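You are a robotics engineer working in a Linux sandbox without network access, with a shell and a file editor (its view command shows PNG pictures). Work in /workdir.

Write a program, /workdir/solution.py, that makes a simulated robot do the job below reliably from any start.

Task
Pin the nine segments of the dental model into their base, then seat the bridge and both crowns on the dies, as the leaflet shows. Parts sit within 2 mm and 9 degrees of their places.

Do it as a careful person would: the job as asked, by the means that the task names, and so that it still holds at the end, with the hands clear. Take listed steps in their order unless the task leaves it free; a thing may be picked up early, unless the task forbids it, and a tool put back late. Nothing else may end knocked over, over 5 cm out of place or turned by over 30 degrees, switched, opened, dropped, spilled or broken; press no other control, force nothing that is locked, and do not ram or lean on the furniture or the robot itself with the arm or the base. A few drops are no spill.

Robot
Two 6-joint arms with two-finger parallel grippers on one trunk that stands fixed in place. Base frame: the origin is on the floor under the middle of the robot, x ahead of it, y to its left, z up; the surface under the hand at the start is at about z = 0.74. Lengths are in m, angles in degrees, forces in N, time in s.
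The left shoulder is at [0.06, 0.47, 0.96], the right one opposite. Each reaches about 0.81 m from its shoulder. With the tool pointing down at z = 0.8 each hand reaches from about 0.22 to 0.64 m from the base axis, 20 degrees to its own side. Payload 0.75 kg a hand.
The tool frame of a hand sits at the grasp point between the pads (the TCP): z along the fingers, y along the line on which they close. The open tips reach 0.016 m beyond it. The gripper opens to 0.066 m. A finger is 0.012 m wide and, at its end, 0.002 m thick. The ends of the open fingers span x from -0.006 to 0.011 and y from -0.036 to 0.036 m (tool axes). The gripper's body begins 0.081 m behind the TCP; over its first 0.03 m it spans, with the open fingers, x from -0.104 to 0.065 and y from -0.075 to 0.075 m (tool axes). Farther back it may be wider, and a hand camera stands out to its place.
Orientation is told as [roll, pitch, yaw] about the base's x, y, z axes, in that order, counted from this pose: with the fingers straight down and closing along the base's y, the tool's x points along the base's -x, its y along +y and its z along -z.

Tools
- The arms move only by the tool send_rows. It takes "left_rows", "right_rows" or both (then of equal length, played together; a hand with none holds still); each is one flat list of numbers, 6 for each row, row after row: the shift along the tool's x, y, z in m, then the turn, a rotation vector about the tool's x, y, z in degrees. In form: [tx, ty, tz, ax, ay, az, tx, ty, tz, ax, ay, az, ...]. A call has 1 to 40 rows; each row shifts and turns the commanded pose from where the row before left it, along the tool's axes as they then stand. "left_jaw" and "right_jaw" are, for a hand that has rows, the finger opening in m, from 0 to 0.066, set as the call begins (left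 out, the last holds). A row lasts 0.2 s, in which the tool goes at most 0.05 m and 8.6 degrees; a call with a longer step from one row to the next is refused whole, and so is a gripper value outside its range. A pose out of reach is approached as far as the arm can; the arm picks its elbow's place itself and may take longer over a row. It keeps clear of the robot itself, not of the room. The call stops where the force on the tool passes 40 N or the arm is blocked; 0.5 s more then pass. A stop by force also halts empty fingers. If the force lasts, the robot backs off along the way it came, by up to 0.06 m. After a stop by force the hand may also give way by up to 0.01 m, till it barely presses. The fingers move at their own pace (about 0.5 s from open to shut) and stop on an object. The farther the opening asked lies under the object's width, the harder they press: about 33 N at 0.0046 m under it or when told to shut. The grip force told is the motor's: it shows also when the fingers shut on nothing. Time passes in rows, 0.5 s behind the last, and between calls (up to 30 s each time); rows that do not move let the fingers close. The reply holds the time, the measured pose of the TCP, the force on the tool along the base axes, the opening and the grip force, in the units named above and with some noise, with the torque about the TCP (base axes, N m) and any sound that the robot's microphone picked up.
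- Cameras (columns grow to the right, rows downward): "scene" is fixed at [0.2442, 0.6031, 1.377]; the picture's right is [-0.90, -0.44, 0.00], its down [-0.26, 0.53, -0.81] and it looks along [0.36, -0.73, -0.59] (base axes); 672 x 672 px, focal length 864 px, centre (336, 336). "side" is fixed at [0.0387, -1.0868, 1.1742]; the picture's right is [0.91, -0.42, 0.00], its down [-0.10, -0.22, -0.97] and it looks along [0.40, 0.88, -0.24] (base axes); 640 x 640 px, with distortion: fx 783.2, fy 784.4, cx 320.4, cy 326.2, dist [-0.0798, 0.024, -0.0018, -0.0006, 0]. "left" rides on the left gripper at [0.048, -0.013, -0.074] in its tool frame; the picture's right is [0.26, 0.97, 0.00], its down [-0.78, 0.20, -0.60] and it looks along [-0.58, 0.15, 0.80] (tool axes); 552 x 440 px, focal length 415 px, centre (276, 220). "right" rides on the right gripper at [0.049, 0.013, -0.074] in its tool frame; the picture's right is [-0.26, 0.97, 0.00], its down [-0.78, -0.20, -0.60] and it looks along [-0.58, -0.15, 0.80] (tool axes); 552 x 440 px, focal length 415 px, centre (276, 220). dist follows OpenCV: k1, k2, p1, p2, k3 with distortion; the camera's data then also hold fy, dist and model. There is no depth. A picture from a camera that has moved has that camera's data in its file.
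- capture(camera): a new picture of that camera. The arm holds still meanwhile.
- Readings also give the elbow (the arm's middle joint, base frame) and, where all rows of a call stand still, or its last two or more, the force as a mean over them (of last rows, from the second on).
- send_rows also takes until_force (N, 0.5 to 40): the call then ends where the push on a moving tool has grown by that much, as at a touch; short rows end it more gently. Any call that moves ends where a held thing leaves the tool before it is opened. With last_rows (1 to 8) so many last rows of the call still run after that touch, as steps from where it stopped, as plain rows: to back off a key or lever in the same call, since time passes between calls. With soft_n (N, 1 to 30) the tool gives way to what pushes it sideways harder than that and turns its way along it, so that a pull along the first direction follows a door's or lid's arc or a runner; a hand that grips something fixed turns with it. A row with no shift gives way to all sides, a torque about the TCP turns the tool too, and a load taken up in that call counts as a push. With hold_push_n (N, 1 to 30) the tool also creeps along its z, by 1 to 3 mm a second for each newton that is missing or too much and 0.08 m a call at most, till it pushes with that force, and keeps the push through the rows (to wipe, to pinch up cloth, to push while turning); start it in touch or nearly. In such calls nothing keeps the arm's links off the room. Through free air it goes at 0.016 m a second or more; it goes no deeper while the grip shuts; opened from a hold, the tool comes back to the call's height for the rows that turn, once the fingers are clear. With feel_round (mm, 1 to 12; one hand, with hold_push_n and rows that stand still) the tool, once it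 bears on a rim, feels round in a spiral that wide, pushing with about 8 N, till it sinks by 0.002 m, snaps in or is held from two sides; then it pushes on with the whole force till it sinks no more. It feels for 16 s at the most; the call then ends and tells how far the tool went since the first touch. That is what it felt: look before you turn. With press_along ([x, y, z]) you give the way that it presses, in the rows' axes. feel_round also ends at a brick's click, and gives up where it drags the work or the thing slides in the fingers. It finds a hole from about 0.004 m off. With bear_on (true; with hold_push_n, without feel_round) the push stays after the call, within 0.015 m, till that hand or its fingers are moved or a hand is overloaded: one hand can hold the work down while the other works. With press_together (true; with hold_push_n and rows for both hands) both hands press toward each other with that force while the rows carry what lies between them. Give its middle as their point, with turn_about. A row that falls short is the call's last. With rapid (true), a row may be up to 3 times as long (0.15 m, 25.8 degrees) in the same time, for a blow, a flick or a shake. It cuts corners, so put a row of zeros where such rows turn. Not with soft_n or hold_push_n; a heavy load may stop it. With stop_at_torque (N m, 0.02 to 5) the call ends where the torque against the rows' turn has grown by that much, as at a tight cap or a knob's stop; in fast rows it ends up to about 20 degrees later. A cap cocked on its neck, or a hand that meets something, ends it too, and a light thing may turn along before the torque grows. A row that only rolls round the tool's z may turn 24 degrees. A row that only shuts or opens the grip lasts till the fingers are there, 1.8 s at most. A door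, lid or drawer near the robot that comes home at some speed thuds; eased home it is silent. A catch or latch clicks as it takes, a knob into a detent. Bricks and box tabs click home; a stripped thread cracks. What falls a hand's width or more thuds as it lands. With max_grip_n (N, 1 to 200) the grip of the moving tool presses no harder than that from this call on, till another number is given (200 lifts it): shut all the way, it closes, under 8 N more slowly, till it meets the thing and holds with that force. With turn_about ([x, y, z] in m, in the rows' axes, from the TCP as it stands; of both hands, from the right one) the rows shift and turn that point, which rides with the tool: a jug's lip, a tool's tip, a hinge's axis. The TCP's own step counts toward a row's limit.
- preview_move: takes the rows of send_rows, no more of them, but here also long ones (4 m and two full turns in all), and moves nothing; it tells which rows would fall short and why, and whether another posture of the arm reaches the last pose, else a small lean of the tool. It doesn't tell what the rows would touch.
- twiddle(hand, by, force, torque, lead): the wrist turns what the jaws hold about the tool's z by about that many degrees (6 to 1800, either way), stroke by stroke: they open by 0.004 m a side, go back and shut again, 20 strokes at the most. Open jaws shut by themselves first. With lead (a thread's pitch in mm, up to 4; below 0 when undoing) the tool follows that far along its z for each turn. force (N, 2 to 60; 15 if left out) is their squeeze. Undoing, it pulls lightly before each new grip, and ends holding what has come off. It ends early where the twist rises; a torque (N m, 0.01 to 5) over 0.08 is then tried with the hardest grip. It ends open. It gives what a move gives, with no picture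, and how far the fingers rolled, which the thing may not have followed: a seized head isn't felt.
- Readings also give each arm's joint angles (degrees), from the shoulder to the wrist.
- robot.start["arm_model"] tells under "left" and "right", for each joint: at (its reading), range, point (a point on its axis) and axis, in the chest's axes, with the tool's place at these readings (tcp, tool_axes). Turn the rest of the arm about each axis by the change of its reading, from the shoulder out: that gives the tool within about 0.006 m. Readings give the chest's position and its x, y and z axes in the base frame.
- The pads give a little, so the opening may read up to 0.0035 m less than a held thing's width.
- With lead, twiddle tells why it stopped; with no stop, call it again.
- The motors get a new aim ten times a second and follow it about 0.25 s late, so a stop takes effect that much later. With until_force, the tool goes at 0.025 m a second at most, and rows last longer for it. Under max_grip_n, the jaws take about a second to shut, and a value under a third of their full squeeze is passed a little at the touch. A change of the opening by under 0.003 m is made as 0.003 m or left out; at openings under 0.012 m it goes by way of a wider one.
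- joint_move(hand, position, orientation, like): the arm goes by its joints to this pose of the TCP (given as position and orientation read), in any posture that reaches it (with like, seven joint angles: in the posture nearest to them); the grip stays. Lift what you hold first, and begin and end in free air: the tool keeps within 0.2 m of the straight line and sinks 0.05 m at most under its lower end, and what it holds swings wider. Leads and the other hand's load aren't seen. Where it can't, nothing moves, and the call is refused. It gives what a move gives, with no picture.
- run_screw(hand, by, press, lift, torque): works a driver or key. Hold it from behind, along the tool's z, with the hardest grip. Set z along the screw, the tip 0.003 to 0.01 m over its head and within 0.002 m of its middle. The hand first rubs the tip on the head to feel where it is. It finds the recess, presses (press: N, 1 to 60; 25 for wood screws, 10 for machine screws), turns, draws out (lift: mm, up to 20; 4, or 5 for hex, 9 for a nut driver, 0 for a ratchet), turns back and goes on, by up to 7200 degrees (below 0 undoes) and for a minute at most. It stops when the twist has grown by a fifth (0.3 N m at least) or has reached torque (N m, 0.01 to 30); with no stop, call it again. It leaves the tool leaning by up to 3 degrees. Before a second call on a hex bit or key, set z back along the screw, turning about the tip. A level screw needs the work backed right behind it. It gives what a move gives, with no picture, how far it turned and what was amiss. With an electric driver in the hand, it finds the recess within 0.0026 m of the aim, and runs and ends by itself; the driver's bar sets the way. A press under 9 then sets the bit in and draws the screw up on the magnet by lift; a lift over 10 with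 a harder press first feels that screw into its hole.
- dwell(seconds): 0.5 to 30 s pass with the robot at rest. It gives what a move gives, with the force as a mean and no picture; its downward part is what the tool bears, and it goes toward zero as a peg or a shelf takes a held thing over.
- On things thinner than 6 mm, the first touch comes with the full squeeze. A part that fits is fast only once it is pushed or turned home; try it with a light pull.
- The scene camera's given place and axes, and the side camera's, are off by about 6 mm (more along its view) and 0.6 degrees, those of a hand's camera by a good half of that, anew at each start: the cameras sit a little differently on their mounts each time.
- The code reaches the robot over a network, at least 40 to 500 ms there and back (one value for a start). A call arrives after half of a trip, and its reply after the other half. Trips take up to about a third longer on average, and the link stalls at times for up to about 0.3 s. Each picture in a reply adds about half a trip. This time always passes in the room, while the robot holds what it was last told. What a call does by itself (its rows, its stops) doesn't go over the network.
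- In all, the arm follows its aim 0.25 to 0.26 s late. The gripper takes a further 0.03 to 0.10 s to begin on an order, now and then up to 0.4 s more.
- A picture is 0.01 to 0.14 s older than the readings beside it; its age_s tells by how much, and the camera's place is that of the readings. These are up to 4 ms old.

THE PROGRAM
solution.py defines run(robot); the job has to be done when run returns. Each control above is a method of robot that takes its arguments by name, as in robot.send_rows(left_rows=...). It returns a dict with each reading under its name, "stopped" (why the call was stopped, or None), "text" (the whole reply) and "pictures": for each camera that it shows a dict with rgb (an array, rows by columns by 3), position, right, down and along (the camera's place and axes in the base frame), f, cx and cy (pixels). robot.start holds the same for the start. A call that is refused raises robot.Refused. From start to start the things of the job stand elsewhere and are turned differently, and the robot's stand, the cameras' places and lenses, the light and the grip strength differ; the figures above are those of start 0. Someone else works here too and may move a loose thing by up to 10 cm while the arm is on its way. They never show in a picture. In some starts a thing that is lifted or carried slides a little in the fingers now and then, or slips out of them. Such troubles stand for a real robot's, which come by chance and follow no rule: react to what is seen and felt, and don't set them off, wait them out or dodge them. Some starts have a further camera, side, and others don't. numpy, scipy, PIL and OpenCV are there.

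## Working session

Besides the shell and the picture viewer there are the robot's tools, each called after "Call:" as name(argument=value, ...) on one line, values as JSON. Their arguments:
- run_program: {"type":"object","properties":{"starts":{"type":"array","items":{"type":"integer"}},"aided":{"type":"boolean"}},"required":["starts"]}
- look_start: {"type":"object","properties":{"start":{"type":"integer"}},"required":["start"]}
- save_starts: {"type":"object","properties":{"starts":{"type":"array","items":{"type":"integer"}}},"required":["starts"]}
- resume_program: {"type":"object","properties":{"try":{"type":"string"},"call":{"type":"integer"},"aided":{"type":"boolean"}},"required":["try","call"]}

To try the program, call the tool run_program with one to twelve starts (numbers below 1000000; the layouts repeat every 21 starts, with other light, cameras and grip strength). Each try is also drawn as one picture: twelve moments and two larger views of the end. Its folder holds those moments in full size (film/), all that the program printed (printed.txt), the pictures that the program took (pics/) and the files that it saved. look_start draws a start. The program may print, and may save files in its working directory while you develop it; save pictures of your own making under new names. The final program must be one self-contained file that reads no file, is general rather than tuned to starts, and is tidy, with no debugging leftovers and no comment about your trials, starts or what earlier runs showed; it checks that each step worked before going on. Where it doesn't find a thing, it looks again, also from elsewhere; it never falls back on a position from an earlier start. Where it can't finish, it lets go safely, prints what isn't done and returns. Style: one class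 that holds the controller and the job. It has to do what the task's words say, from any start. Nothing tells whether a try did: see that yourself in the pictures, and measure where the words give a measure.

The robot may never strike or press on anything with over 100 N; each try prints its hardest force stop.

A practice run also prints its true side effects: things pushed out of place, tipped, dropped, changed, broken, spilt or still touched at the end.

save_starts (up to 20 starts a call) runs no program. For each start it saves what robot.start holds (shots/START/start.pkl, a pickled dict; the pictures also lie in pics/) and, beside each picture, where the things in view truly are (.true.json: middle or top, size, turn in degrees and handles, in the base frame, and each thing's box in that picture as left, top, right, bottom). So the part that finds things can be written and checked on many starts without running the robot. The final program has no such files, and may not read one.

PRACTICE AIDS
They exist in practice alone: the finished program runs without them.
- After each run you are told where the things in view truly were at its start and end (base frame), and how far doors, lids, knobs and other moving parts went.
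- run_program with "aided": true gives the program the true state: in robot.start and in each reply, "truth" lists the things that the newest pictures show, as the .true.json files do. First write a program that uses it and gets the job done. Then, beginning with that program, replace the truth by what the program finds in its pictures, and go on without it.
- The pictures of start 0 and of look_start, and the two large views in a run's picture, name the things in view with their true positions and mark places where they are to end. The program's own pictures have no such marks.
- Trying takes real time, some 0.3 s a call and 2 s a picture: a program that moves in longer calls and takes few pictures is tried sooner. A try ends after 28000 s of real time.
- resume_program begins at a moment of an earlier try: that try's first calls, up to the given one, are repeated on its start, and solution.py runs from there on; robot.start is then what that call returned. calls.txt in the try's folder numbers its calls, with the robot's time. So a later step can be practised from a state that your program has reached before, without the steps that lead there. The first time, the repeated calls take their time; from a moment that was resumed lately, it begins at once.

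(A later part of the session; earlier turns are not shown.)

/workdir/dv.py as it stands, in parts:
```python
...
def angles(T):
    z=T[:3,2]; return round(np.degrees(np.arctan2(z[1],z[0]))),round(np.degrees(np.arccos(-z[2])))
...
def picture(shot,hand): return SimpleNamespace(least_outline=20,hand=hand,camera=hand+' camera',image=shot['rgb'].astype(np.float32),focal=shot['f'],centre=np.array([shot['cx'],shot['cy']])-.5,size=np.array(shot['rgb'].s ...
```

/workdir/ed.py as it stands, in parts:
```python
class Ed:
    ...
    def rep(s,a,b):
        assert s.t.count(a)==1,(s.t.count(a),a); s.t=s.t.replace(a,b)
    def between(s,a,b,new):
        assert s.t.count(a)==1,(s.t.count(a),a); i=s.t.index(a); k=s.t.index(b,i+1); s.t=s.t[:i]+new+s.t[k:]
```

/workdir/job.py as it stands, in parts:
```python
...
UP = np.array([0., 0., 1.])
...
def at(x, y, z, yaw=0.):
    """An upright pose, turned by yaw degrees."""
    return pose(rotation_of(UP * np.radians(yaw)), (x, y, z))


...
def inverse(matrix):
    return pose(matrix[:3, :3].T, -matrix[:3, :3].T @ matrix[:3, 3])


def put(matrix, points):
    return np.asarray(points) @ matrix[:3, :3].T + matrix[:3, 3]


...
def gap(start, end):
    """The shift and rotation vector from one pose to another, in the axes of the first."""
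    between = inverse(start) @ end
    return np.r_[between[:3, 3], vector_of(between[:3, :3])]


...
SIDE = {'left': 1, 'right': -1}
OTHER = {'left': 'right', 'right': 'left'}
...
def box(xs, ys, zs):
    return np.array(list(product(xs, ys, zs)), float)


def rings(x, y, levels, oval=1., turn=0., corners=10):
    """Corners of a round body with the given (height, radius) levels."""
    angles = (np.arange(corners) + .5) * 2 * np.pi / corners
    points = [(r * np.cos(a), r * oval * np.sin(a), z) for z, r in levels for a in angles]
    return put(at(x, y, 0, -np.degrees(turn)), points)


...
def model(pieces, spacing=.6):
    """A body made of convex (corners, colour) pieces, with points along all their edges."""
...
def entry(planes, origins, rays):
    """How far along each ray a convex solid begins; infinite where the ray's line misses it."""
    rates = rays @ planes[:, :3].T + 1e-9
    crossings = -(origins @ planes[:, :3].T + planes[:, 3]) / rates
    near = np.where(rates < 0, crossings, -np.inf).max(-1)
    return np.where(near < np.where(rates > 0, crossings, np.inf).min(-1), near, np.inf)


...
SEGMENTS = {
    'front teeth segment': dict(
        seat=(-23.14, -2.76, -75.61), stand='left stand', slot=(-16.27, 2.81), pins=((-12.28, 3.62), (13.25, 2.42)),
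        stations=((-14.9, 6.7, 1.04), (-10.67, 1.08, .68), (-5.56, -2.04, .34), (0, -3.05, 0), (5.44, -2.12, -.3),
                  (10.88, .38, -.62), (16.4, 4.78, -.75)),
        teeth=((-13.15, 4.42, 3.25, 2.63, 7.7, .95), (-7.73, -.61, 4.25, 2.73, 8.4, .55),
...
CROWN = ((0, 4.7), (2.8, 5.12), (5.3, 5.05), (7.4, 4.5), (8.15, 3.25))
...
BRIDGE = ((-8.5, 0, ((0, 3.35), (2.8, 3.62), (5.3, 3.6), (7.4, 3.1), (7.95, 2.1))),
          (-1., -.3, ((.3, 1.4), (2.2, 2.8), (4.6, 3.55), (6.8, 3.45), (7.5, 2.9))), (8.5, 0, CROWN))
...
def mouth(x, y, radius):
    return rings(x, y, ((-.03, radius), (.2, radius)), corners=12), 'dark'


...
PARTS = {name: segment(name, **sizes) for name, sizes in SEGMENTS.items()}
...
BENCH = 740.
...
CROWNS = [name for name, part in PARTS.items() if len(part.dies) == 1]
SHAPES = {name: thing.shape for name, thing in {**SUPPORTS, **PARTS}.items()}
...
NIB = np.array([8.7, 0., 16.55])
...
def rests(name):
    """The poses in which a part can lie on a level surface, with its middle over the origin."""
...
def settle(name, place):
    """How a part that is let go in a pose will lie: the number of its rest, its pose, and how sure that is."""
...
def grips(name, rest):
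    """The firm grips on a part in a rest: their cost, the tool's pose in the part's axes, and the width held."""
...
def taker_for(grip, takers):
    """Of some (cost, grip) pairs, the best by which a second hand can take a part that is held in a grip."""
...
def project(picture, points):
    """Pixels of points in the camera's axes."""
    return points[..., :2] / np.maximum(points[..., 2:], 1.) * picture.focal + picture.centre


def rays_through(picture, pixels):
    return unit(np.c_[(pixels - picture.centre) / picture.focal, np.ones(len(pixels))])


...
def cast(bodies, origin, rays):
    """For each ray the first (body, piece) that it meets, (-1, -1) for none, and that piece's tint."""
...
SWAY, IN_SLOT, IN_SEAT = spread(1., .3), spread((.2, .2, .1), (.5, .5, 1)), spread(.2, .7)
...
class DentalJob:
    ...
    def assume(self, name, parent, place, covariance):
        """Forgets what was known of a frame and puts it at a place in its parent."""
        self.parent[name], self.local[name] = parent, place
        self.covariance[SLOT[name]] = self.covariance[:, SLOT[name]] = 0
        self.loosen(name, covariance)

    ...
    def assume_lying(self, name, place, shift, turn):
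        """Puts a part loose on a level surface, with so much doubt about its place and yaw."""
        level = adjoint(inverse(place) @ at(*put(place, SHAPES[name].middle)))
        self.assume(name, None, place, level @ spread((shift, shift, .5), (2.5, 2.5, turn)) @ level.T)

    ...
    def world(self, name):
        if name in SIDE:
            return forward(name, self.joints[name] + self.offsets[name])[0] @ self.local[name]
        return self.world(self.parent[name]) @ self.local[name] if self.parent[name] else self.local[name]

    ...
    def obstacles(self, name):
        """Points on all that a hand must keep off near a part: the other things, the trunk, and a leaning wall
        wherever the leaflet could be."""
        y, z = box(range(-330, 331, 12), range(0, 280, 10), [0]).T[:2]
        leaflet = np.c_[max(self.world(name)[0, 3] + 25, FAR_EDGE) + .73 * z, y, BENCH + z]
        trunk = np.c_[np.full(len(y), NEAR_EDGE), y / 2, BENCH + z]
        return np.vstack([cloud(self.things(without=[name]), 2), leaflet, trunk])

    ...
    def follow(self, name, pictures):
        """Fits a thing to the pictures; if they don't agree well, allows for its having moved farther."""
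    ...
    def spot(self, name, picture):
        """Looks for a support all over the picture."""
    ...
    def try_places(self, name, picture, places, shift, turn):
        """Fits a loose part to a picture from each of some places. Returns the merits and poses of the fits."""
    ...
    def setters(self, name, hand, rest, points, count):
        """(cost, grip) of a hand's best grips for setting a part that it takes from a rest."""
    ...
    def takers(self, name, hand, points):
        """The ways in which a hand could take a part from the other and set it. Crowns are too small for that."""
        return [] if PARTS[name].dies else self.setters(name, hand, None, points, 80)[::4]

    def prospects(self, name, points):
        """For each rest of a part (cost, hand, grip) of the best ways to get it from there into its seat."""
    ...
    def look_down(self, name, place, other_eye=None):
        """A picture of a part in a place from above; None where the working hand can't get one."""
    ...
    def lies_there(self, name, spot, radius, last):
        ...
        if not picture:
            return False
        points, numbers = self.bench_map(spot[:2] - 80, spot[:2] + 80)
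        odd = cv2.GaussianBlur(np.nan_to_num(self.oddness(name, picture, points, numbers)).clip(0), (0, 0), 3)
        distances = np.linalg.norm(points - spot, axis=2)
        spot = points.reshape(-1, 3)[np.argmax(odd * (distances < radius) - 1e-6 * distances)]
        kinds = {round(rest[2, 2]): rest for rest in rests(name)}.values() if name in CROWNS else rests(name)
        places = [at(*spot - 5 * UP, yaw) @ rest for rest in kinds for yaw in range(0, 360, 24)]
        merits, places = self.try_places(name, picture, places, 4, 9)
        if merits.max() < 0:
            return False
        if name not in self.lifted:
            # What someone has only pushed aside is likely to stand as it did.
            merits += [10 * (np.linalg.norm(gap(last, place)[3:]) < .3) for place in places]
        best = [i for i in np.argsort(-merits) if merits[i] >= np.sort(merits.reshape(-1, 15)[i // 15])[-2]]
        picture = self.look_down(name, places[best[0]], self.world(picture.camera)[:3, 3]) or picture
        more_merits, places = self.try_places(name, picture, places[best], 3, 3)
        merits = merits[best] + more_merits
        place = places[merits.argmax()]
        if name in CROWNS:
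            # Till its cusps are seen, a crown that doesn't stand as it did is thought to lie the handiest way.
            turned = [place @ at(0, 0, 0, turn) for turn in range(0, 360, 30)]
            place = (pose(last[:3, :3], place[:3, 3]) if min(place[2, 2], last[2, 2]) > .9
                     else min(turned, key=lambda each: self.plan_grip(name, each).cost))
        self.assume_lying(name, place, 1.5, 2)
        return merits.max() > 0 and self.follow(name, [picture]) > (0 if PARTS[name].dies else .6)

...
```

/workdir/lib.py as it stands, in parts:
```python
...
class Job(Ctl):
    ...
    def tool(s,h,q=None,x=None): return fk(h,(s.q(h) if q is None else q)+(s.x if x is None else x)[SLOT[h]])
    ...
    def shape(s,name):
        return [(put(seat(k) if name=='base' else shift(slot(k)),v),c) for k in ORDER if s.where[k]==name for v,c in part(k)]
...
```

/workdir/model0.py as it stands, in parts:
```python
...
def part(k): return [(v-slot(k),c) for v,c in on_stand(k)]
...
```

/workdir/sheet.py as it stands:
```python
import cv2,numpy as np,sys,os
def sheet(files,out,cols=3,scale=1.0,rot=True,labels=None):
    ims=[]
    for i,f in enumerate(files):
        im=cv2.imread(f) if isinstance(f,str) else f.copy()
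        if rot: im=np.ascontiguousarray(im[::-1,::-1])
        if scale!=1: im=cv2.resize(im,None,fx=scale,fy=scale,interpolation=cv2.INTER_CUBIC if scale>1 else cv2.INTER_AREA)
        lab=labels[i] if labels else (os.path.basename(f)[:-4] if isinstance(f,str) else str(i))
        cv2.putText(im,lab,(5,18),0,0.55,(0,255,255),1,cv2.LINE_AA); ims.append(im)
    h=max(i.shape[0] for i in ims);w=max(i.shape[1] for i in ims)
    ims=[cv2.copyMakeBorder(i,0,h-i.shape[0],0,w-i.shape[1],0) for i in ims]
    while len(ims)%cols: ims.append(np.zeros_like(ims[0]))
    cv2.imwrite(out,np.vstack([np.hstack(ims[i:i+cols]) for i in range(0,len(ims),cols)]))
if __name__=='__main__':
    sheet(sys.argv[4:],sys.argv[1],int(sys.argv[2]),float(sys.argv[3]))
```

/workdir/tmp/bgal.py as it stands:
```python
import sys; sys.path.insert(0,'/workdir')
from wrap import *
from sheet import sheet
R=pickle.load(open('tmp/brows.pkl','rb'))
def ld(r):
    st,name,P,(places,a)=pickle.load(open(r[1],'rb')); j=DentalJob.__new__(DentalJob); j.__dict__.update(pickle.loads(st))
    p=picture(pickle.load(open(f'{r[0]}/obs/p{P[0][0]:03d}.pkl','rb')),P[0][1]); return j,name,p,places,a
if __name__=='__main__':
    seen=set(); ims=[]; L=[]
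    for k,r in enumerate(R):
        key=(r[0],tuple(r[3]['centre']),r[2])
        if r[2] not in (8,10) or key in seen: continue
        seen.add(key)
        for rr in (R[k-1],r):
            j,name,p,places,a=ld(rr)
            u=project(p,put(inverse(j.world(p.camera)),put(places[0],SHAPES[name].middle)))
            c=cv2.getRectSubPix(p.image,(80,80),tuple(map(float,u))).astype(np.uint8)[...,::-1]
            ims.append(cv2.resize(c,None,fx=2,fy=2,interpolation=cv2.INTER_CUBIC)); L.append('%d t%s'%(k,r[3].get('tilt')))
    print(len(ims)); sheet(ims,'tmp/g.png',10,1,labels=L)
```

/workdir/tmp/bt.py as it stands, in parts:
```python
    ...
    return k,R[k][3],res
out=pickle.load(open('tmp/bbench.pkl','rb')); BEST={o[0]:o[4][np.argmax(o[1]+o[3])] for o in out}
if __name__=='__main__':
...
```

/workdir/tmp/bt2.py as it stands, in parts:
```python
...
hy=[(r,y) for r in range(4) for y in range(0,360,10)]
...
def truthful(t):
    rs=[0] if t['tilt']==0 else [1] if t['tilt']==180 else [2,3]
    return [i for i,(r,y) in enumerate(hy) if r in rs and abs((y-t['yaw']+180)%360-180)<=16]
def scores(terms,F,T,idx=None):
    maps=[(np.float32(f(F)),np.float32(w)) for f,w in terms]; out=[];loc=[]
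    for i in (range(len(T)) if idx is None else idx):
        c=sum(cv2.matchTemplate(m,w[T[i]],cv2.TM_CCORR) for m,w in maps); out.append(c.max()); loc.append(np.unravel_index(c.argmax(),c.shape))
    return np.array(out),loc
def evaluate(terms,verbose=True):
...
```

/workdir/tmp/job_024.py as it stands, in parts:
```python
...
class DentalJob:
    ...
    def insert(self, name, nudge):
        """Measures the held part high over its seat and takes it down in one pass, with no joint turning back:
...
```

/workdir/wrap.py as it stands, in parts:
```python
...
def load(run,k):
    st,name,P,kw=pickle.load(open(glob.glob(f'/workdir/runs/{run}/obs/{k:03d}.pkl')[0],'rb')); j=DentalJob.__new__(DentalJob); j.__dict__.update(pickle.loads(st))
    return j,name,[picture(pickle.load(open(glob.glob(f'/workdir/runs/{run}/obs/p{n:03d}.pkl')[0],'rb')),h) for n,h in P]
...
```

```bash
cd /workdir && cat > tmp/bt3.py <<'E'
import sys; sys.path.insert(0,'tmp')
from bt2 import *
from scipy.optimize import minimize
from scipy.special import logsumexp
FE=dict(one=lambda F:np.ones_like(F['lev']),busy=lambda F:np.tanh((F['hi']-F['lo'])/.5),dark=lambda F:np.tanh((F['bench']-F['hi']-.6)/.3),
 odd=lambda F:np.tanh(np.abs(F['lev']-F['bg'])/.3),bright=lambda F:np.tanh((F['hi']-F['bench']+.1)/.2))
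GR={'a':[0,1,2,3,1,4,4,5,5,5],'b':[0,1,2,3,3,4,4,3,3,3],'c':[0,1,2,3,1,4,3,3,3,3],'d':[0,1,2,2,1,3,3,2,2,2]}
def train(names,G,W0,subset,rounds=3,reg=.02):
    G=np.array(G); nc=G.max(); W=W0.copy(); pool={k:[] for k,_,_ in data}
    for it in range(rounds):
        for k,t,V in subset:
            X=0
            for F,_,T in V:
                maps=[np.float32(FE[n](F)) for n in names]
                terms=[((lambda F,c=c:sum(w*m for w,m in zip(W[c],maps))),G==c+1) for c in range(nc)]
                s,loc=scores(terms,F,T); M=np.dstack(maps)
                X=X+np.array([[M[a:a+81,b:b+81][G[T[i]]==c+1].sum(0) for c in range(nc)] for i,(a,b) in enumerate(loc)]).reshape(len(T),-1)
            pool[k].append(X/100)
        def loss(w):
            L=reg*((w-W0.ravel())**2).sum(); g=2*reg*(w-W0.ravel())
            for k,t,V in subset:
                Xs=np.array(pool[k]); s=Xs@w; j=s.argmax(0); X=Xs[j,np.arange(144)]; s=X@w; good=truthful(t)
                p=np.exp(s-logsumexp(s)); q=np.exp(s[good]-logsumexp(s[good])); L+=logsumexp(s)-logsumexp(s[good]); g=g+p@X-q@X[good]
            return L,g
        W=minimize(loss,W.ravel(),jac=True,method='L-BFGS-B').x.reshape(W.shape)
    return W
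def terms_of(names,G,W): return [((lambda F,c=c:sum(w*FE[n](F) for w,n in zip(W[c],names))),np.array(G)==c+1) for c in range(len(W))]
def generative(names,G):
    G=np.array(G); acc={c:[] for c in range(G.max()+1)}
    base=[(lambda F: np.tanh(np.maximum(F['hi']-F['bg'],F['bg']-F['lo'])/.3)-.6,[0,1,1,1,.5,0,0,.5,1,1])]
    for k,t,V in data:
        good=truthful(t); i=good[sum(scores(base,F,T,good)[0] for F,_,T in V).argmax()]
        for F,_,T in V:
            (a,b),=scores(base,F,T,[i])[1]; M=np.dstack([FE[n](F) for n in names])[a:a+81,b:b+81]; near=cv2.dilate(np.uint8(T[i]>0),np.ones((13,13)))>0
            for c in acc: acc[c].append(M[(G[T[i]]==c)&near])
    acc={c:np.vstack(v) for c,v in acc.items()}; W=[]
    for c in range(1,G.max()+1):
        def loss(w): return np.logaddexp(0,-acc[c]@w).mean()+np.logaddexp(0,acc[0]@w).mean()+.002*w@w
        W.append(minimize(loss,np.zeros(len(names))).x)
    return np.array(W)
if __name__=='__main__':
    names=sys.argv[2].split(','); G=GR[sys.argv[1]]
    W=generative(names,G); print(sys.argv[1:],'\n',W); evaluate(terms_of(names,G,W))
    W=train(names,G,W,data,reg=.5); print(W); evaluate(terms_of(names,G,W))
E
export OMP_NUM_THREADS=1 OPENBLAS_NUM_THREADS=1; (python3 tmp/bt3.py a one,busy,dark,odd,bright > tmp/o1 & python3 tmp/bt3.py c one,busy,dark > tmp/o2; wait); cat tmp/o1 tmp/o2
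```

```text
['a', 'one,busy,dark,odd,bright'] 
 [[-3.67  3.5   1.07  2.81 -0.18]
 [-2.69  3.99  0.71  1.8   0.92]
 [-3.25  2.81  0.96  3.41 -0.  ]
 [-2.1   3.09  0.37  1.44 -0.24]
 [-2.38  3.45  0.81  2.22  1.1 ]]
43 47 ['141(t0:r3 y-4)', '144(t105:r2 y-176)', '147(t105:r3 y174)', '170(t0:r2 y6)']
17:96 19:150 29:-273 31:-330 47:-24 49:-16 58:5 60:8 62:41 64:181 66:64 68:64 70:52 74:-334 76:105 78:-68 80:101 82:62 90:363 92:85 94:-189 144:185 147:169 159:283
[[-3.87  3.63  0.72  2.79  0.11]
 [-2.82  4.06  0.45  1.73  1.59]
 [-3.23  2.81  1.47  3.7  -0.42]
 [-2.52  3.38  0.32  1.08 -0.6 ]
 [-1.33  3.47  1.37  1.46  2.02]]
47 47 []
17:116 19:149 29:-243 31:-306 47:53 49:48 58:32 60:93 62:134 64:197 66:100 68:59 70:42 74:-366 76:67 78:-22 80:30 82:77 90:389 92:185 94:-164 144:279 147:242 159:289
['c', 'one,busy,dark'] 
 [[-2.04  4.56  1.59]
 [-2.68  5.22  0.33]
 [-2.05  4.7   0.54]
 [-1.06  3.22  0.67]]
34 47 ['66(t85:r0 y6)', '70(t85:r3 y179)', '90(t85:r3 y-175)', '132(t0:r3 y-5)', '135(t0:r3 y-6)', '138(t0:r2 y7)', '141(t0:r2 y176)', '144(t105:r2 y-176)', '147(t105:r1 y-116)', '164(t0:r2 y0)', '167(t0:r3 y-1)', '170(t0:r2 y6)', '176(t0:r3 y-5)']
17:92 19:89 29:-223 31:-245 47:-40 49:-68 58:20 60:-78 62:-22 64:241 66:104 68:119 70:67 74:-243 76:115 78:-152 80:87 82:40 90:339 92:-21 94:-174 144:-21 147:-37 159:255
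[[-1.68  5.3   1.06]
 [-3.17  6.27 -0.77]
 [-1.21  4.47  0.02]
 [-0.55  4.03  0.97]]
44 47 ['90(t85:r3 y-175)', '144(t105:r3 y164)', '147(t105:r3 y174)']
17:80 19:109 29:-143 31:-186 47:45 49:67 58:15 60:-4 62:63 64:240 66:110 68:125 70:73 74:-163 76:10 78:-106 80:-26 82:-50 90:315 92:81 94:-110 144:-71 147:-62 159:212
```

```bash
cd /workdir && cat > tmp/bt4.py <<'E'
import sys; sys.path.insert(0,'tmp'); sys.path.insert(0,'.')
from bt3 import *
from sheet import sheet
names='one,busy,dark,odd,bright'.split(','); G=GR['a']
W=np.array([[-3.87,3.63,0.72,2.79,0.11],[-2.82,4.06,0.45,1.73,1.59],[-3.23,2.81,1.47,3.7,-0.42],[-2.52,3.38,0.32,1.08,-0.6],[-1.33,3.47,1.37,1.46,2.02]])
terms=terms_of(names,G,W); ims=[];L=[]
pal=np.array([[200,200,200],[0,0,0],[0,0,255],[255,0,0],[0,120,0],[150,150,150],[150,150,150],[255,255,255],[255,255,255],[255,255,255]],np.uint8)
for (k,t,V),(_,_,res) in zip(data,D):
    if k not in (29,47,58,66,74,76,78,80): continue
    good=truthful(t); i=good[sum(scores(terms,F,T,good)[0] for F,_,T in V).argmax()]
    for (F,_,T),(im,U,_) in zip(V,res):
        (a,b),=scores(terms,F,T,[i])[1]
        c=cv2.getRectSubPix(im,(66,66),(float(U[0][0]+b-S),float(U[0][1]+a-S)))[...,::-1]
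        ims+=[cv2.resize(c,None,fx=3,fy=3,interpolation=cv2.INTER_LANCZOS4),cv2.resize(pal[T[i]][7:73,7:73],None,fx=3,fy=3,interpolation=cv2.INTER_NEAREST)]; L+=['%d t%d'%(k,t['tilt']),'r%d'%hy[i][0]]
sheet(ims,'tmp/g.png',8,1,labels=L)
E
python3 tmp/bt4.py
```

```text
(no output)
```

View /workdir/tmp/g.png

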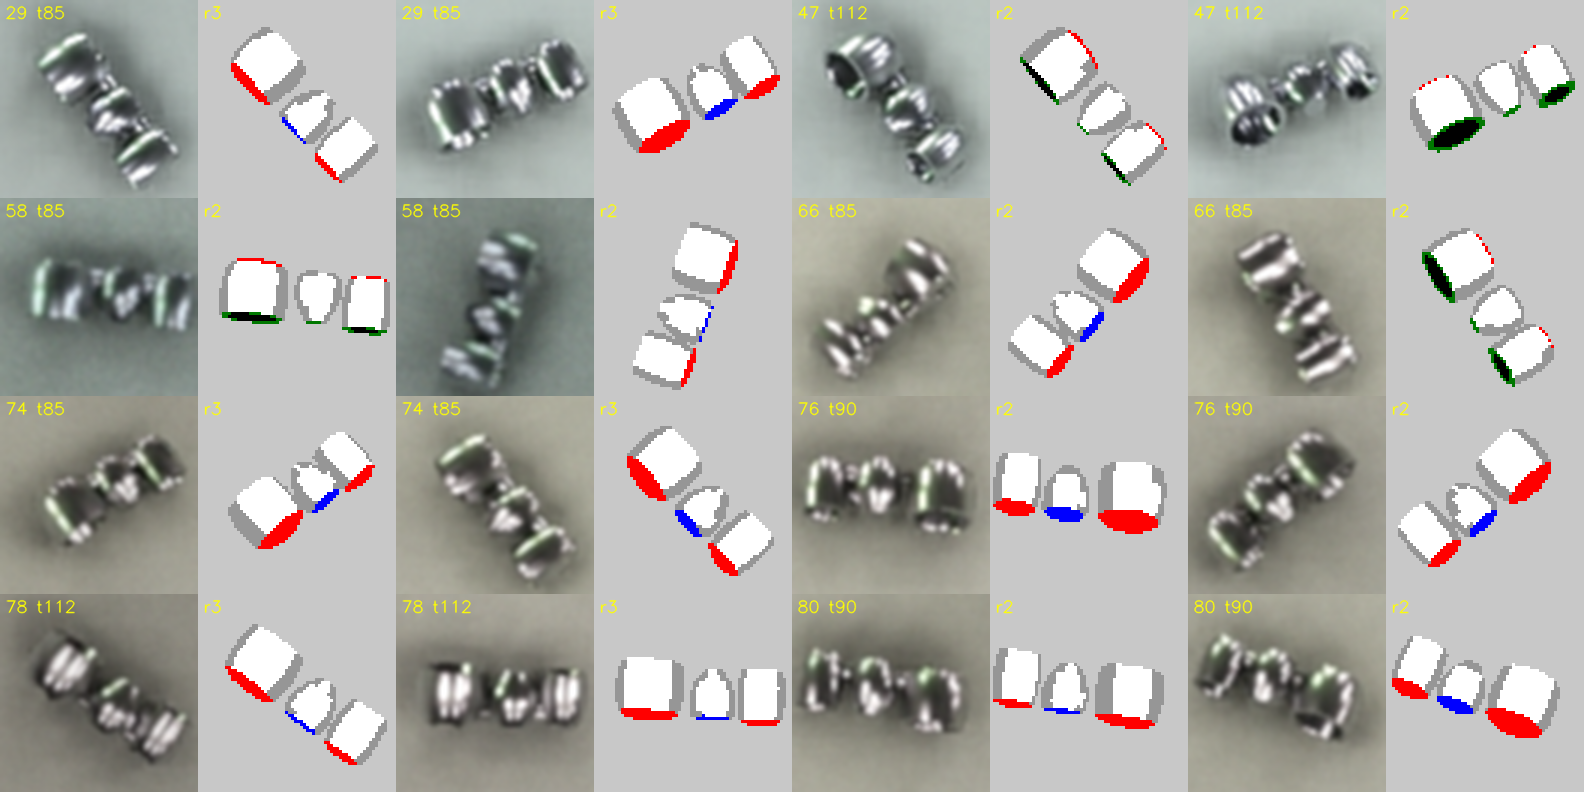

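```bash
cd /workdir
cat > tmp/bt5.py <<'E'
import sys; sys.path.insert(0,'tmp'); sys.path.insert(0,'.')
import bt2,bt3
from bt3 import *
R=pickle.load(open('tmp/brows.pkl','rb'))
for k,t,V in data:
    t['rest']=0 if t['tilt']==0 else 1 if t['tilt']==180 else 3 if t['tilt']==90 or k==78 else 2
    for F,_,T in V:
        side=T[72:]; side[(side>=1)&(side<=4)]+=9
def truthful(t): return [i for i,(r,y) in enumerate(hy) if r==t['rest'] and abs((y-t['yaw']+180)%360-180)<=16]
bt2.truthful=bt3.truthful=truthful
#      bg mouth cusp ptop bot  g g s s s  mouthS cuspS ptopS botS
GR={'a':[0,1,2,3,1,4,4,5,5,5,4,2,4,4],'b':[0,1,2,3,1,4,4,5,5,5,6,7,4,6],'c':[0,1,2,3,1,4,4,2,2,2,4,2,4,4],'d':[0,1,2,3,1,4,5,5,5,5,4,5,4,4],'e':[0,1,2,3,1,4,4,5,5,5,5,5,4,4]}
def generative(names,G):
    G=np.array(G); acc={c:[] for c in range(G.max()+1)}
    base=[(lambda F: np.tanh(np.maximum(F['hi']-F['bg'],F['bg']-F['lo'])/.3)-.6,[0,1,1,1,.5,0,0,.5,1,1,.3,1,0,0])]
    for k,t,V in data:
        good=truthful(t); i=good[sum(scores(base,F,T,good)[0] for F,_,T in V).argmax()]
        for F,_,T in V:
            (a,b),=scores(base,F,T,[i])[1]; M=np.dstack([FE[n](F) for n in names])[a:a+81,b:b+81]; near=cv2.dilate(np.uint8(T[i]>0),np.ones((13,13)))>0
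            for c in acc: acc[c].append(M[(G[T[i]]==c)&near])
    acc={c:np.vstack(v) for c,v in acc.items()}; W=[]
    for c in range(1,G.max()+1):
        def loss(w): return np.logaddexp(0,-acc[c]@w).mean()+np.logaddexp(0,acc[0]@w).mean()+.002*w@w
        W.append(minimize(loss,np.zeros(len(names))).x)
    return np.array(W)
def test(terms,subset):
    bad=[]
    for k,t,V in subset:
        s=sum(scores(terms,F,T)[0] for F,_,T in V); i=s.argmax()
        if i not in truthful(t): bad.append('%d(r%d:r%d y%d)'%(k,t['rest'],hy[i][0],(hy[i][1]-t['yaw']+180)%360-180))
    return bad
if __name__=='__main__':
    names=sys.argv[2].split(',')
    for g in sys.argv[1]:
        G=GR[g]; W0=generative(names,G); print(g,names,'gen',test(terms_of(names,G,W0),data))
        runs=sorted({R[k][0] for k,_,_ in data}); bad=[]
        for f in range(2):
            held=set(runs[f::2]); W=train(names,G,W0,[d for d in data if R[d[0]][0] not in held],rounds=2,reg=.5); bad+=test(terms_of(names,G,W),[d for d in data if R[d[0]][0] in held])
        print('  cv',bad); W=train(names,G,W0,data,rounds=2,reg=.5); print('  all',test(terms_of(names,G,W),data)); print(W.round(1).tolist(),flush=True)
E
export OMP_NUM_THREADS=1 OPENBLAS_NUM_THREADS=1; (timeout 500 python3 tmp/bt5.py ac one,busy,dark,odd,bright > tmp/o1 & timeout 500 python3 tmp/bt5.py bd one,busy,dark,odd,bright > tmp/o2; wait); cat tmp/o1 tmp/o2
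```

```text
a ['one', 'busy', 'dark', 'odd', 'bright'] gen ['29(r2:r3 y3)', '31(r2:r3 y3)', '74(r2:r3 y5)', '78(r3:r2 y-2)', '94(r2:r3 y-4)', '141(r0:r3 y-4)', '144(r2:r2 y174)', '147(r2:r2 y174)']
  cv ['29(r2:r3 y3)', '31(r2:r3 y3)', '74(r2:r3 y5)', '82(r3:r2 y1)', '94(r2:r3 y-4)', '144(r2:r2 y174)', '147(r2:r0 y-106)']
  all ['78(r3:r2 y-2)', '144(r2:r3 y174)', '147(r2:r3 y174)']
[[-4.1, 3.9, 1.3, 2.9, -0.4], [-2.3, 3.6, 0.4, 1.5, 1.1], [-3.9, 2.8, 1.6, 4.0, -0.5], [-2.7, 4.5, 0.8, 1.4, 0.7], [-1.4, 3.5, 1.6, 1.3, 2.2]]
```

```bash
cd /workdir && pkill -f bt5.py; cat ed.py; grep -n "^def find_edges" -A32 job.py | tail -8; grep -n "BRIDGE\|'silver bridge'" job.py; sed -n 540,548p job.py
```

```text
class Ed:
    def __enter__(s): s.t=open('job.py').read(); return s
    def __exit__(s,e,*a):
        if e is None: open('job.py','w').write(s.t)
    def rep(s,a,b):
        assert s.t.count(a)==1,(s.t.count(a),a); s.t=s.t.replace(a,b)
    def between(s,a,b,new):
        assert s.t.count(a)==1,(s.t.count(a),a); i=s.t.index(a); k=s.t.index(b,i+1); s.t=s.t[:i]+new+s.t[k:]
605-GENTLE, FIRM, EMPTY, SUPPORT_WIDTH = 7., 18., .8, 48.
606-# Where the right hand looks from afar (x, y, azimuth); the left one does the like on its side.
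607-LOOKOUTS = ((500, -210, -5), (520, -90, 25), (450, -300, -20), (600, -200, 15), (300, -25, 80), (300, -250, -60),
608-            (350, -325, -60), (450, -475, -20), (450, -475, 0))
609-STROKE, HOVER, DRIFT, MEETING = 11., 1.4, .27, 70.
610-
611-
612-class Trouble(Exception):
284:BRIDGE = ((-8.5, 0, ((0, 3.35), (2.8, 3.62), (5.3, 3.6), (7.4, 3.1), (7.95, 2.1))),
335:    pieces = [(rings(*piece, corners=16), 'silver') for piece in BRIDGE] + [mouth(-8.5, 0, 2.3), mouth(8.5, 0, 3.7)]
339:                           feet=np.array([(x, y, 0) for x, y, _ in BRIDGE[::-2]]), free_side=0,
345:PARTS.update({'silver bridge': bridge(), 'gold crown': crown('blue die', 'gold', -45),
def rays_through(picture, pixels):
    return unit(np.c_[(pixels - picture.centre) / picture.focal, np.ones(len(pixels))])


def colours_at(image, pixels):
    pixels = pixels.astype(np.float32)
    return cv2.remap(image, pixels[..., 0], pixels[..., 1], cv2.INTER_LINEAR, borderMode=cv2.BORDER_REPLICATE)
```

```bash
cd /workdir && python3 - <<'E'
from ed import Ed
with Ed() as e:
    e.rep('''def find_edges(''','''# The polished bridge looks like what it mirrors. A row for each kind of its faces (mouth, cusps, flat top, one that
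# mirrors the bench, one that mirrors the room) weighs a pixel as such, and its being busy, dark, odd and bright.
FACE_LOOKS = np.float32([(-4.1, 3.9, 1.3, 2.9, -.4), (-2.3, 3.6, .4, 1.5, 1.1), (-3.9, 2.8, 1.6, 4, -.5),
                         (-2.7, 4.5, .8, 1.4, .7), (-1.4, 3.5, 1.6, 1.3, 2.2)])


def face_looks(picture):
    """For each kind of the bridge's faces a map of how much the picture looks like it."""
    grey = picture.image.mean(2).astype(np.uint8)
    level, around = (np.log(np.float32(image) + 10) for image in (grey, cv2.medianBlur(grey, 51)))
    high, low = cv2.dilate(level, np.ones((3, 3))), cv2.erode(level, np.ones((3, 3)))
    glow = high - np.percentile(level, 75)
    signs = np.tanh([(high - low) / .5, -(glow + .6) / .3, np.abs(level - around) / .3, (glow + .1) / .2])
    return np.tensordot(FACE_LOOKS, np.float32([np.ones_like(level), *signs]), 1)


def bridge_faces(place, origin, rays):
    """The kind of face that each ray meets on the bridge; -1 for none."""
    pieces, normals = cast([(place, SHAPES[BRIDGE])], origin, rays)[0][:, 1], np.zeros_like(rays)
    origin, rays = put(inverse(place), origin), rays @ place[:3, :3]
    for index, solid in enumerate(SHAPES[BRIDGE].solids):
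        mine = rays[pieces == index]
        points = origin + mine * entry(solid.planes, origin, mine)[:, None]
        normals[pieces == index] = solid.planes[(points @ solid.planes[:, :3].T + solid.planes[:, 3]).argmax(1), :3]
    rising = (rays - 2 * (rays * normals).sum(1, keepdims=True) * normals) @ place[2, :3] > 0
    cusps = (normals[:, 2] > .6) & (pieces != 1)
    return np.select([pieces < 0, cusps, ~rising, normals[:, 2] < -.99, normals[:, 2] > .99], [-1, 1, 3, 0, 2], 4)


def find_edges(''')
    e.rep('''BRIDGE = ((-8.5, 0, ((0, 3.35), (2.8, 3.62), (5.3, 3.6), (7.4, 3.1), (7.95, 2.1))),
          (-1., -.3, ((.3, 1.4), (2.2, 2.8), (4.6, 3.55), (6.8, 3.45), (7.5, 2.9))), (8.5, 0, CROWN))''',
'''BRIDGE_TEETH = ((-8.5, 0, ((0, 3.35), (2.8, 3.62), (5.3, 3.6), (7.4, 3.1), (7.95, 2.1))),
                (-1., -.3, ((.3, 1.4), (2.2, 2.8), (4.6, 3.55), (6.8, 3.45), (7.5, 2.9))), (8.5, 0, CROWN))''')
    e.rep('''    pieces = [(rings(*piece, corners=16), 'silver') for piece in BRIDGE] + [mouth(-8.5, 0, 2.3), mouth(8.5, 0, 3.7)]
    return SimpleNamespace(shape=model(pieces), support='tile', hand='right',''','''    teeth = [(rings(*tooth, corners=16), 'silver') for tooth in BRIDGE_TEETH]
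    return SimpleNamespace(shape=model(teeth + [mouth(-8.5, 0, 2.3), mouth(8.5, 0, 3.7)]), support='tile', hand='right',''')
    e.rep("for x, y, _ in BRIDGE[::-2]]","for x, y, _ in BRIDGE_TEETH[::-2]]")
    e.rep('''CROWNS = [name for name, part in PARTS.items() if len(part.dies) == 1]
''','''BRIDGE, *CROWNS = [name for name, part in PARTS.items() if part.dies]
''')
    e.rep('''        return np.add(merits, glosses) - max(glosses), np.array(fits)
''','''        return np.add(merits, glosses) - max(glosses), np.array(fits)

    def match_bridge(self, picture, places):
        """Slides the loose bridge from each of some places to where the picture looks most like its faces, since
        its outline hardly shows. Returns the merits and poses of the matches."""
        camera, looks, merits, fits = self.world(picture.camera), face_looks(picture), [], []
        eye, grid = camera[:3, 3], box(range(-40, 41), range(-40, 41), [0])[:, 1::-1]
        for place in places:
            middle = put(place, SHAPES[BRIDGE].middle)
            pixel = project(picture, put(inverse(camera), middle)).round()
            faces = bridge_faces(place, eye, rays_through(picture, pixel + grid) @ camera[:3, :3].T).reshape(81, 81)
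            scores = sum(cv2.matchTemplate(cv2.getRectSubPix(look, (121, 121), pixel), np.float32(faces == kind),
                                           cv2.TM_CCORR) for kind, look in enumerate(looks))
            ray = camera[:3, :3] @ rays_through(picture, pixel[None] + cv2.minMaxLoc(scores)[3] - 20)[0]
            merits.append(scores.max() * (np.linalg.norm(middle - eye) / picture.focal) ** 2)
            fits.append(at(*eye + ray * (middle - eye)[2] / ray[2] - middle) @ place)
        return np.array(merits), np.array(fits)
''')
E
cat > tmp/bb2.py <<'E'
import sys; sys.path.insert(0,'/workdir'); sys.path.insert(0,'/workdir/tmp')
import os; os.environ['OMP_NUM_THREADS']=os.environ['OPENBLAS_NUM_THREADS']='1'
from bgal import *
from multiprocessing import Pool
cv2.setNumThreads(1); name=BRIDGE
def first(r):
    j,nm,p,places,a=ld(r); spot=put(places[0],SHAPES[nm].middle); z=BENCH if put(places[0],SHAPES[nm].points)[:,2].min()<BENCH+3 else BENCH+6
    return j.match_bridge(p,[at(spot[0],spot[1],z,yaw)@rest for rest in rests(name) for yaw in range(0,360,10)])
def one(k):
    m,F=first(R[k-1]); best=[i for i in np.argsort(-m) if m[i]>=np.sort(m.reshape(4,-1)[i//36])[-6]]
    j2,_,p2,_,_=ld(R[k]); m2,F2=j2.match_bridge(p2,F[best]); i=(m[best]+m2).argmax(); t=R[k][3]
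    j2.assume_lying(name,F2[i],1.5,2); sh=j2.follow(name,[p2]); e=gap(F2[i],j2.world(name))
    return '%d t%d r%d y%.0f m%.0f+%.0f f%.2f d%.1f/%.0f'%(k,t['tilt'],settle(name,F2[i])[0],(np.degrees(np.arctan2(F2[i][1,0],F2[i][0,0]))-t['yaw']+180)%360-180,m[best][i],m2[i],sh,np.linalg.norm(e[:3]),np.degrees(np.linalg.norm(e[3:])))
def neg(r):
    try: return '%s %.0f'%(r[2],first(r)[0].max())
    except Exception as e: return 'x'
if __name__=='__main__':
    K=[o[0] for o in pickle.load(open('tmp/bbench.pkl','rb'))]
    N=[(r[0],r[1],'none') for r in R if '059' in r[0] and r[2]==60]
    for f in sorted(glob.glob('runs/06[046]*/obs/t*.pkl'))[::7]:
        st,nm,P,(pl,a)=pickle.load(open(f,'rb'))
        if nm!=name and len(pl)<200: N.append((f.split('/obs')[0],f,nm[:3]))
    with Pool(2) as P: print(' | '.join(P.map(one,K,1))); print(' | '.join(P.map(neg,N,1)))
E
time timeout 400 python3 tmp/bb2.py
```

```text
1 t180 r1 y4 m237+186 f0.46 d0.7/2 | 3 t180 r1 y4 m265+113 f0.53 d0.6/3 | 5 t0 r0 y1 m161+115 f0.72 d0.7/1 | 7 t0 r0 y1 m221+113 f0.69 d0.8/1 | 17 t85 r2 y4 m315+473 f0.50 d1.5/3 | 19 t85 r2 y4 m314+429 f0.50 d2.2/4 | 23 t180 r1 y4 m334+196 f0.57 d1.4/5 | 25 t180 r1 y-6 m344+194 f0.62 d0.7/5 | 27 t180 r1 y-6 m301+254 f0.52 d0.7/5 | 29 t85 r2 y3 m322+313 f0.48 d1.9/6 | 31 t85 r2 y3 m341+286 f0.45 d3.2/5 | 47 t112 r2 y1 m280+282 f0.50 d0.3/2 | 49 t112 r2 y1 m267+307 f0.54 d0.4/4 | 58 t85 r2 y-1 m244+236 f0.47 d2.2/2 | 60 t112 r2 y5 m217+285 f0.46 d0.5/4 | 62 t112 r2 y5 m247+251 f0.46 d1.4/3 | 64 t85 r2 y5 m314+243 f0.55 d0.1/1 | 66 t85 r2 y6 m231+335 f0.53 d0.5/1 | 68 t85 r2 y-1 m235+356 f0.53 d0.4/3 | 70 t85 r2 y-1 m205+276 f0.60 d0.6/4 | 74 t85 r2 y5 m238+264 f0.59 d0.6/3 | 76 t90 r3 y-3 m298+292 f0.45 d0.8/3 | 78 t112 r2 y-2 m313+284 f0.62 d0.6/4 | 80 t90 r3 y1 m252+315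 f0.49 d1.5/5 | 82 t90 r3 y1 m229+303 f0.52 d0.1/1 | 84 t0 r0 y-6 m202+217 f0.53 d0.3/1 | 86 t180 r1 y4 m286+176 f0.50 d1.1/6 | 88 t180 r1 y-2 m304+190 f0.59 d0.5/2 | 90 t85 r2 y5 m257+276 f0.51 d0.5/3 | 92 t112 r2 y1 m304+258 f0.46 d0.6/1 | 94 t85 r2 y6 m280+329 f0.45 d0.9/4 | 96 t0 r0 y4 m272+258 f0.74 d0.5/3 | 129 t0 r0 y2 m322+399 f0.57 d0.4/2 | 132 t0 r0 y-5 m373+357 f0.68 d0.3/4 | 135 t0 r0 y4 m441+416 f0.74 d0.2/4 | 138 t0 r0 y-3 m337+330 f0.60 d0.5/4 | 141 t0 r0 y-4 m297+352 f0.76 d0.1/3 | 144 t105 r3 y174 m114+115 f0.47 d1.7/7 | 147 t105 r3 y174 m103+124 f0.44 d0.6/6 | 157 t180 r1 y0 m270+300 f0.46 d0.9/4 | 159 t85 r2 y3 m244+197 f0.48 d1.4/6 | 161 t0 r0 y2 m299+275 f0.56 d0.4/2 | 164 t0 r0 y0 m456+435 f0.76 d0.1/1 | 167 t0 r0 y-1 m356+359 f0.65 d0.5/2 | 170 t0 r0 y-4 m342+360 f0.65 d0.3/4 | 173 t0 r0 y3 m333+236 f0.51 d0.3/3 | 176 t0 r0 y-5 m413+395 f0.68 d0.3/5
none -10 | none -32 | none -404 | none 415 | none -184 | none -312 | none 244 | none 154 | none 177 | none -165 | none 125 | none 230 | none 99 | none -31 | none -93 | none -127 | none 482 | none -449 | none -389 | none 422 | gol 153 | whi -67 | whi -407 | whi -71 | whi -217 | gol 211 | whi 30 | gol -94 | gol -78 | blu -144 | blu -123 | gol -78 | whi -163 | gol 184 | whi -198 | gol 93 | bac 29 | bac 118 | bac 127 | gol 94 | gol -107 | pre -36 | pre -42 | pre -178 | whi -198 | can -122 | fro -325 | whi -164 | whi -184 | gre -156
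real	1m27.528s
user	2m46.427s
sys	0m3.291s
```

```bash
cd /workdir && python3 - <<'E'
from ed import Ed
with Ed() as e:
    e.between('''        merits, places = self.try_places(name, picture, places, 4, 9)''','''        place = places[merits.argmax()]''','''        merits, places = self.try_places(name, picture, places, 4, 9)
        if merits.max() < 0:
            return False
        if name == BRIDGE:
            spot[:2] = put(places[merits.argmax()], SHAPES[name].middle)[:2]
            merits, places = self.match_bridge(
                picture, [at(*spot - 5 * UP, yaw) @ rest for rest in kinds for yaw in range(0, 360, 8)])
        elif name not in self.lifted:
            # What someone has only pushed aside is likely to stand as it did.
            merits += [10 * (np.linalg.norm(gap(last, place)[3:]) < .3) for place in places]
        by_rest = np.sort(merits.reshape(len(kinds), -1))
        best = np.flatnonzero(merits >= np.repeat(by_rest[:, -by_rest.shape[1] // 8], by_rest.shape[1]))
        picture = self.look_down(name, places[merits.argmax()], self.world(picture.camera)[:3, 3]) or picture
        more_merits, places = (self.match_bridge(picture, places[best]) if name == BRIDGE
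                               else self.try_places(name, picture, places[best], 3, 3))
        merits = merits[best] + more_merits
''')
    e.rep('''            merits.append(scores.max() * (np.linalg.norm(middle - eye) / picture.focal) ** 2)''','''            merits.append(scores.max() * (np.linalg.norm(middle - eye) / picture.focal) ** 2 - 100)''')
    e.rep("return [] if PARTS[name].dies else self.setters(name, hand, None, points, 80)[::4]","return [] if name in CROWNS else self.setters(name, hand, None, points, 80)[::4]")
E
python3 -c "print(-15//8,-45//8)"
cat > tmp/bp.py <<'E'
import sys; sys.path.insert(0,'/workdir'); sys.path.insert(0,'/workdir/tmp')
from bgal import *
j,name,p,places,a=ld(R[156]); j.mishaps=0; print(j.done)
for n in SEGMENTS: j.assume(n,'base',PARTS[n].seat,IN_SEAT)
P=j.obstacles(name)
def d(g): return '[at %s az/tilt %s close %s w%.0f]'%(put(g.tool,NIB).round(0),angles(g.tool),g.tool[:3,1].round(1),g.width)
for h in SIDE:
    T=j.takers(name,h,P); print(h,len(T),[round(c,1) for c,_ in T]); print({(tuple(put(g.tool,NIB).round(0))[0],angles(g.tool)[0]) for c,g in T})
for r,opts in enumerate(j.prospects(name,P)):
    opts=sorted(opts,key=lambda o:o[0]); print('rest',r,len(opts),len(grips(name,None if r==0 else r)))
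    for c,h,g in opts[:3]: 
        tc,tk=taker_for(g,j.takers(name,OTHER[h],P)); print('  ',round(c,1),h,round(g.cost,1),d(g),'->',round(tc,1),tk and d(tk))
E
time python3 tmp/bp.py
```

```text
-2 -6
{'red die', 'blue die', 'green die', 'purple die'}
left 7 [np.float64(4.1), np.float64(5.1), np.float64(6.1), np.float64(8.3), np.float64(9.1), np.float64(13.5), np.float64(15.6)]
{(np.float64(8.0), -15), (np.float64(9.0), -10), (np.float64(-6.0), -5), (np.float64(8.0), 0), (np.float64(9.0), 5), (np.float64(-6.0), 0)}
right 14 [np.float64(2.2), np.float64(2.6), np.float64(3.0), np.float64(3.2), np.float64(3.8), np.float64(4.3), np.float64(4.6), np.float64(5.0), np.float64(6.9), np.float64(8.1), np.float64(9.4), np.float64(11.6), np.float64(13.9), np.float64(108.6)]
{(np.float64(9.0), 10), (np.float64(1.0), 85), (np.float64(8.0), 20), (np.float64(9.0), 25), (np.float64(9.0), 5), (np.float64(9.0), -5), (np.float64(-6.0), 0), (np.float64(8.0), 15), (np.float64(8.0), 40)}
rest 0 12 193
   2.2 right 0.9 [at [ 9. -0.  2.] az/tilt (25, 35) close [-0.4  0.9  0. ] w10] -> 54004.1 [at [9. 0. 2.] az/tilt (-10, 45) close [0.2 1.  0. ] w10]
   2.3 right 0.9 [at [ 9. -0.  2.] az/tilt (30, 30) close [-0.5  0.9  0. ] w10] -> 54004.1 [at [9. 0. 2.] az/tilt (-10, 45) close [0.2 1.  0. ] w10]
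   2.4 right 0.9 [at [8. 0. 2.] az/tilt (20, 35) close [-0.3  0.9  0. ] w10] -> 54004.1 [at [9. 0. 2.] az/tilt (-10, 45) close [0.2 1.  0. ] w10]
rest 1 28 87
   8.6 left 0.3 [at [-2.  0.  1.] az/tilt (0, 146) close [-0.  1. -0.] w7] -> 6.4 [at [ 9. -0.  2.] az/tilt (25, 35) close [-0.4  0.9  0. ] w10]
   9.3 left 0.5 [at [-2. -2.  0.] az/tilt (-15, 142) close [0.3 1.  0. ] w7] -> 6.8 [at [ 9. -0.  2.] az/tilt (25, 35) close [-0.4  0.9  0. ] w10]
   9.4 left 0.1 [at [-10.   0.   6.] az/tilt (-15, 139) close [-0.3 -1.  -0. ] w7] -> 7.3 [at [ 9. -0.  2.] az/tilt (25, 35) close [-0.4  0.9  0. ] w10]
rest 2 9 148
   12.1 left 1.0 [at [ 0. -3.  1.] az/tilt (-95, 112) close [ 1.  -0.1  0. ] w25] -> 9.0 [at [8. 0. 2.] az/tilt (15, 45) close [-0.3  1.   0. ] w10]
   12.1 left 1.0 [at [ 1.  1. 11.] az/tilt (-95, 112) close [-1.   0.1 -0. ] w25] -> 9.1 [at [8. 0. 2.] az/tilt (15, 45) close [-0.3  1.   0. ] w10]
   13.4 left 2.0 [at [ 1.  3. 12.] az/tilt (-95, 127) close [-1.   0.1 -0. ] w25] -> 9.4 [at [8. 0. 2.] az/tilt (15, 45) close [-0.3  1.   0. ] w10]
rest 3 7 152
   13.6 right 1.0 [at [0. 3. 1.] az/tilt (95, 112) close [-1.  -0.1  0. ] w25] -> 10.6 [at [9. 0. 2.] az/tilt (-10, 45) close [0.2 1.  0. ] w10]
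   14.4 right 1.0 [at [ 1. -1. 11.] az/tilt (95, 112) close [ 1.   0.1 -0. ] w25] -> 11.4 [at [9. 0. 2.] az/tilt (-10, 45) close [0.2 1.  0. ] w10]
   14.5 right 2.0 [at [ 1. -3. 12.] az/tilt (95, 127) close [ 1.   0.1 -0. ] w25] -> 10.5 [at [9. 0. 2.] az/tilt (-10, 45) close [0.2 1.  0. ] w10]
real	0m23.339s
user	0m23.099s
sys	0m0.420s
```

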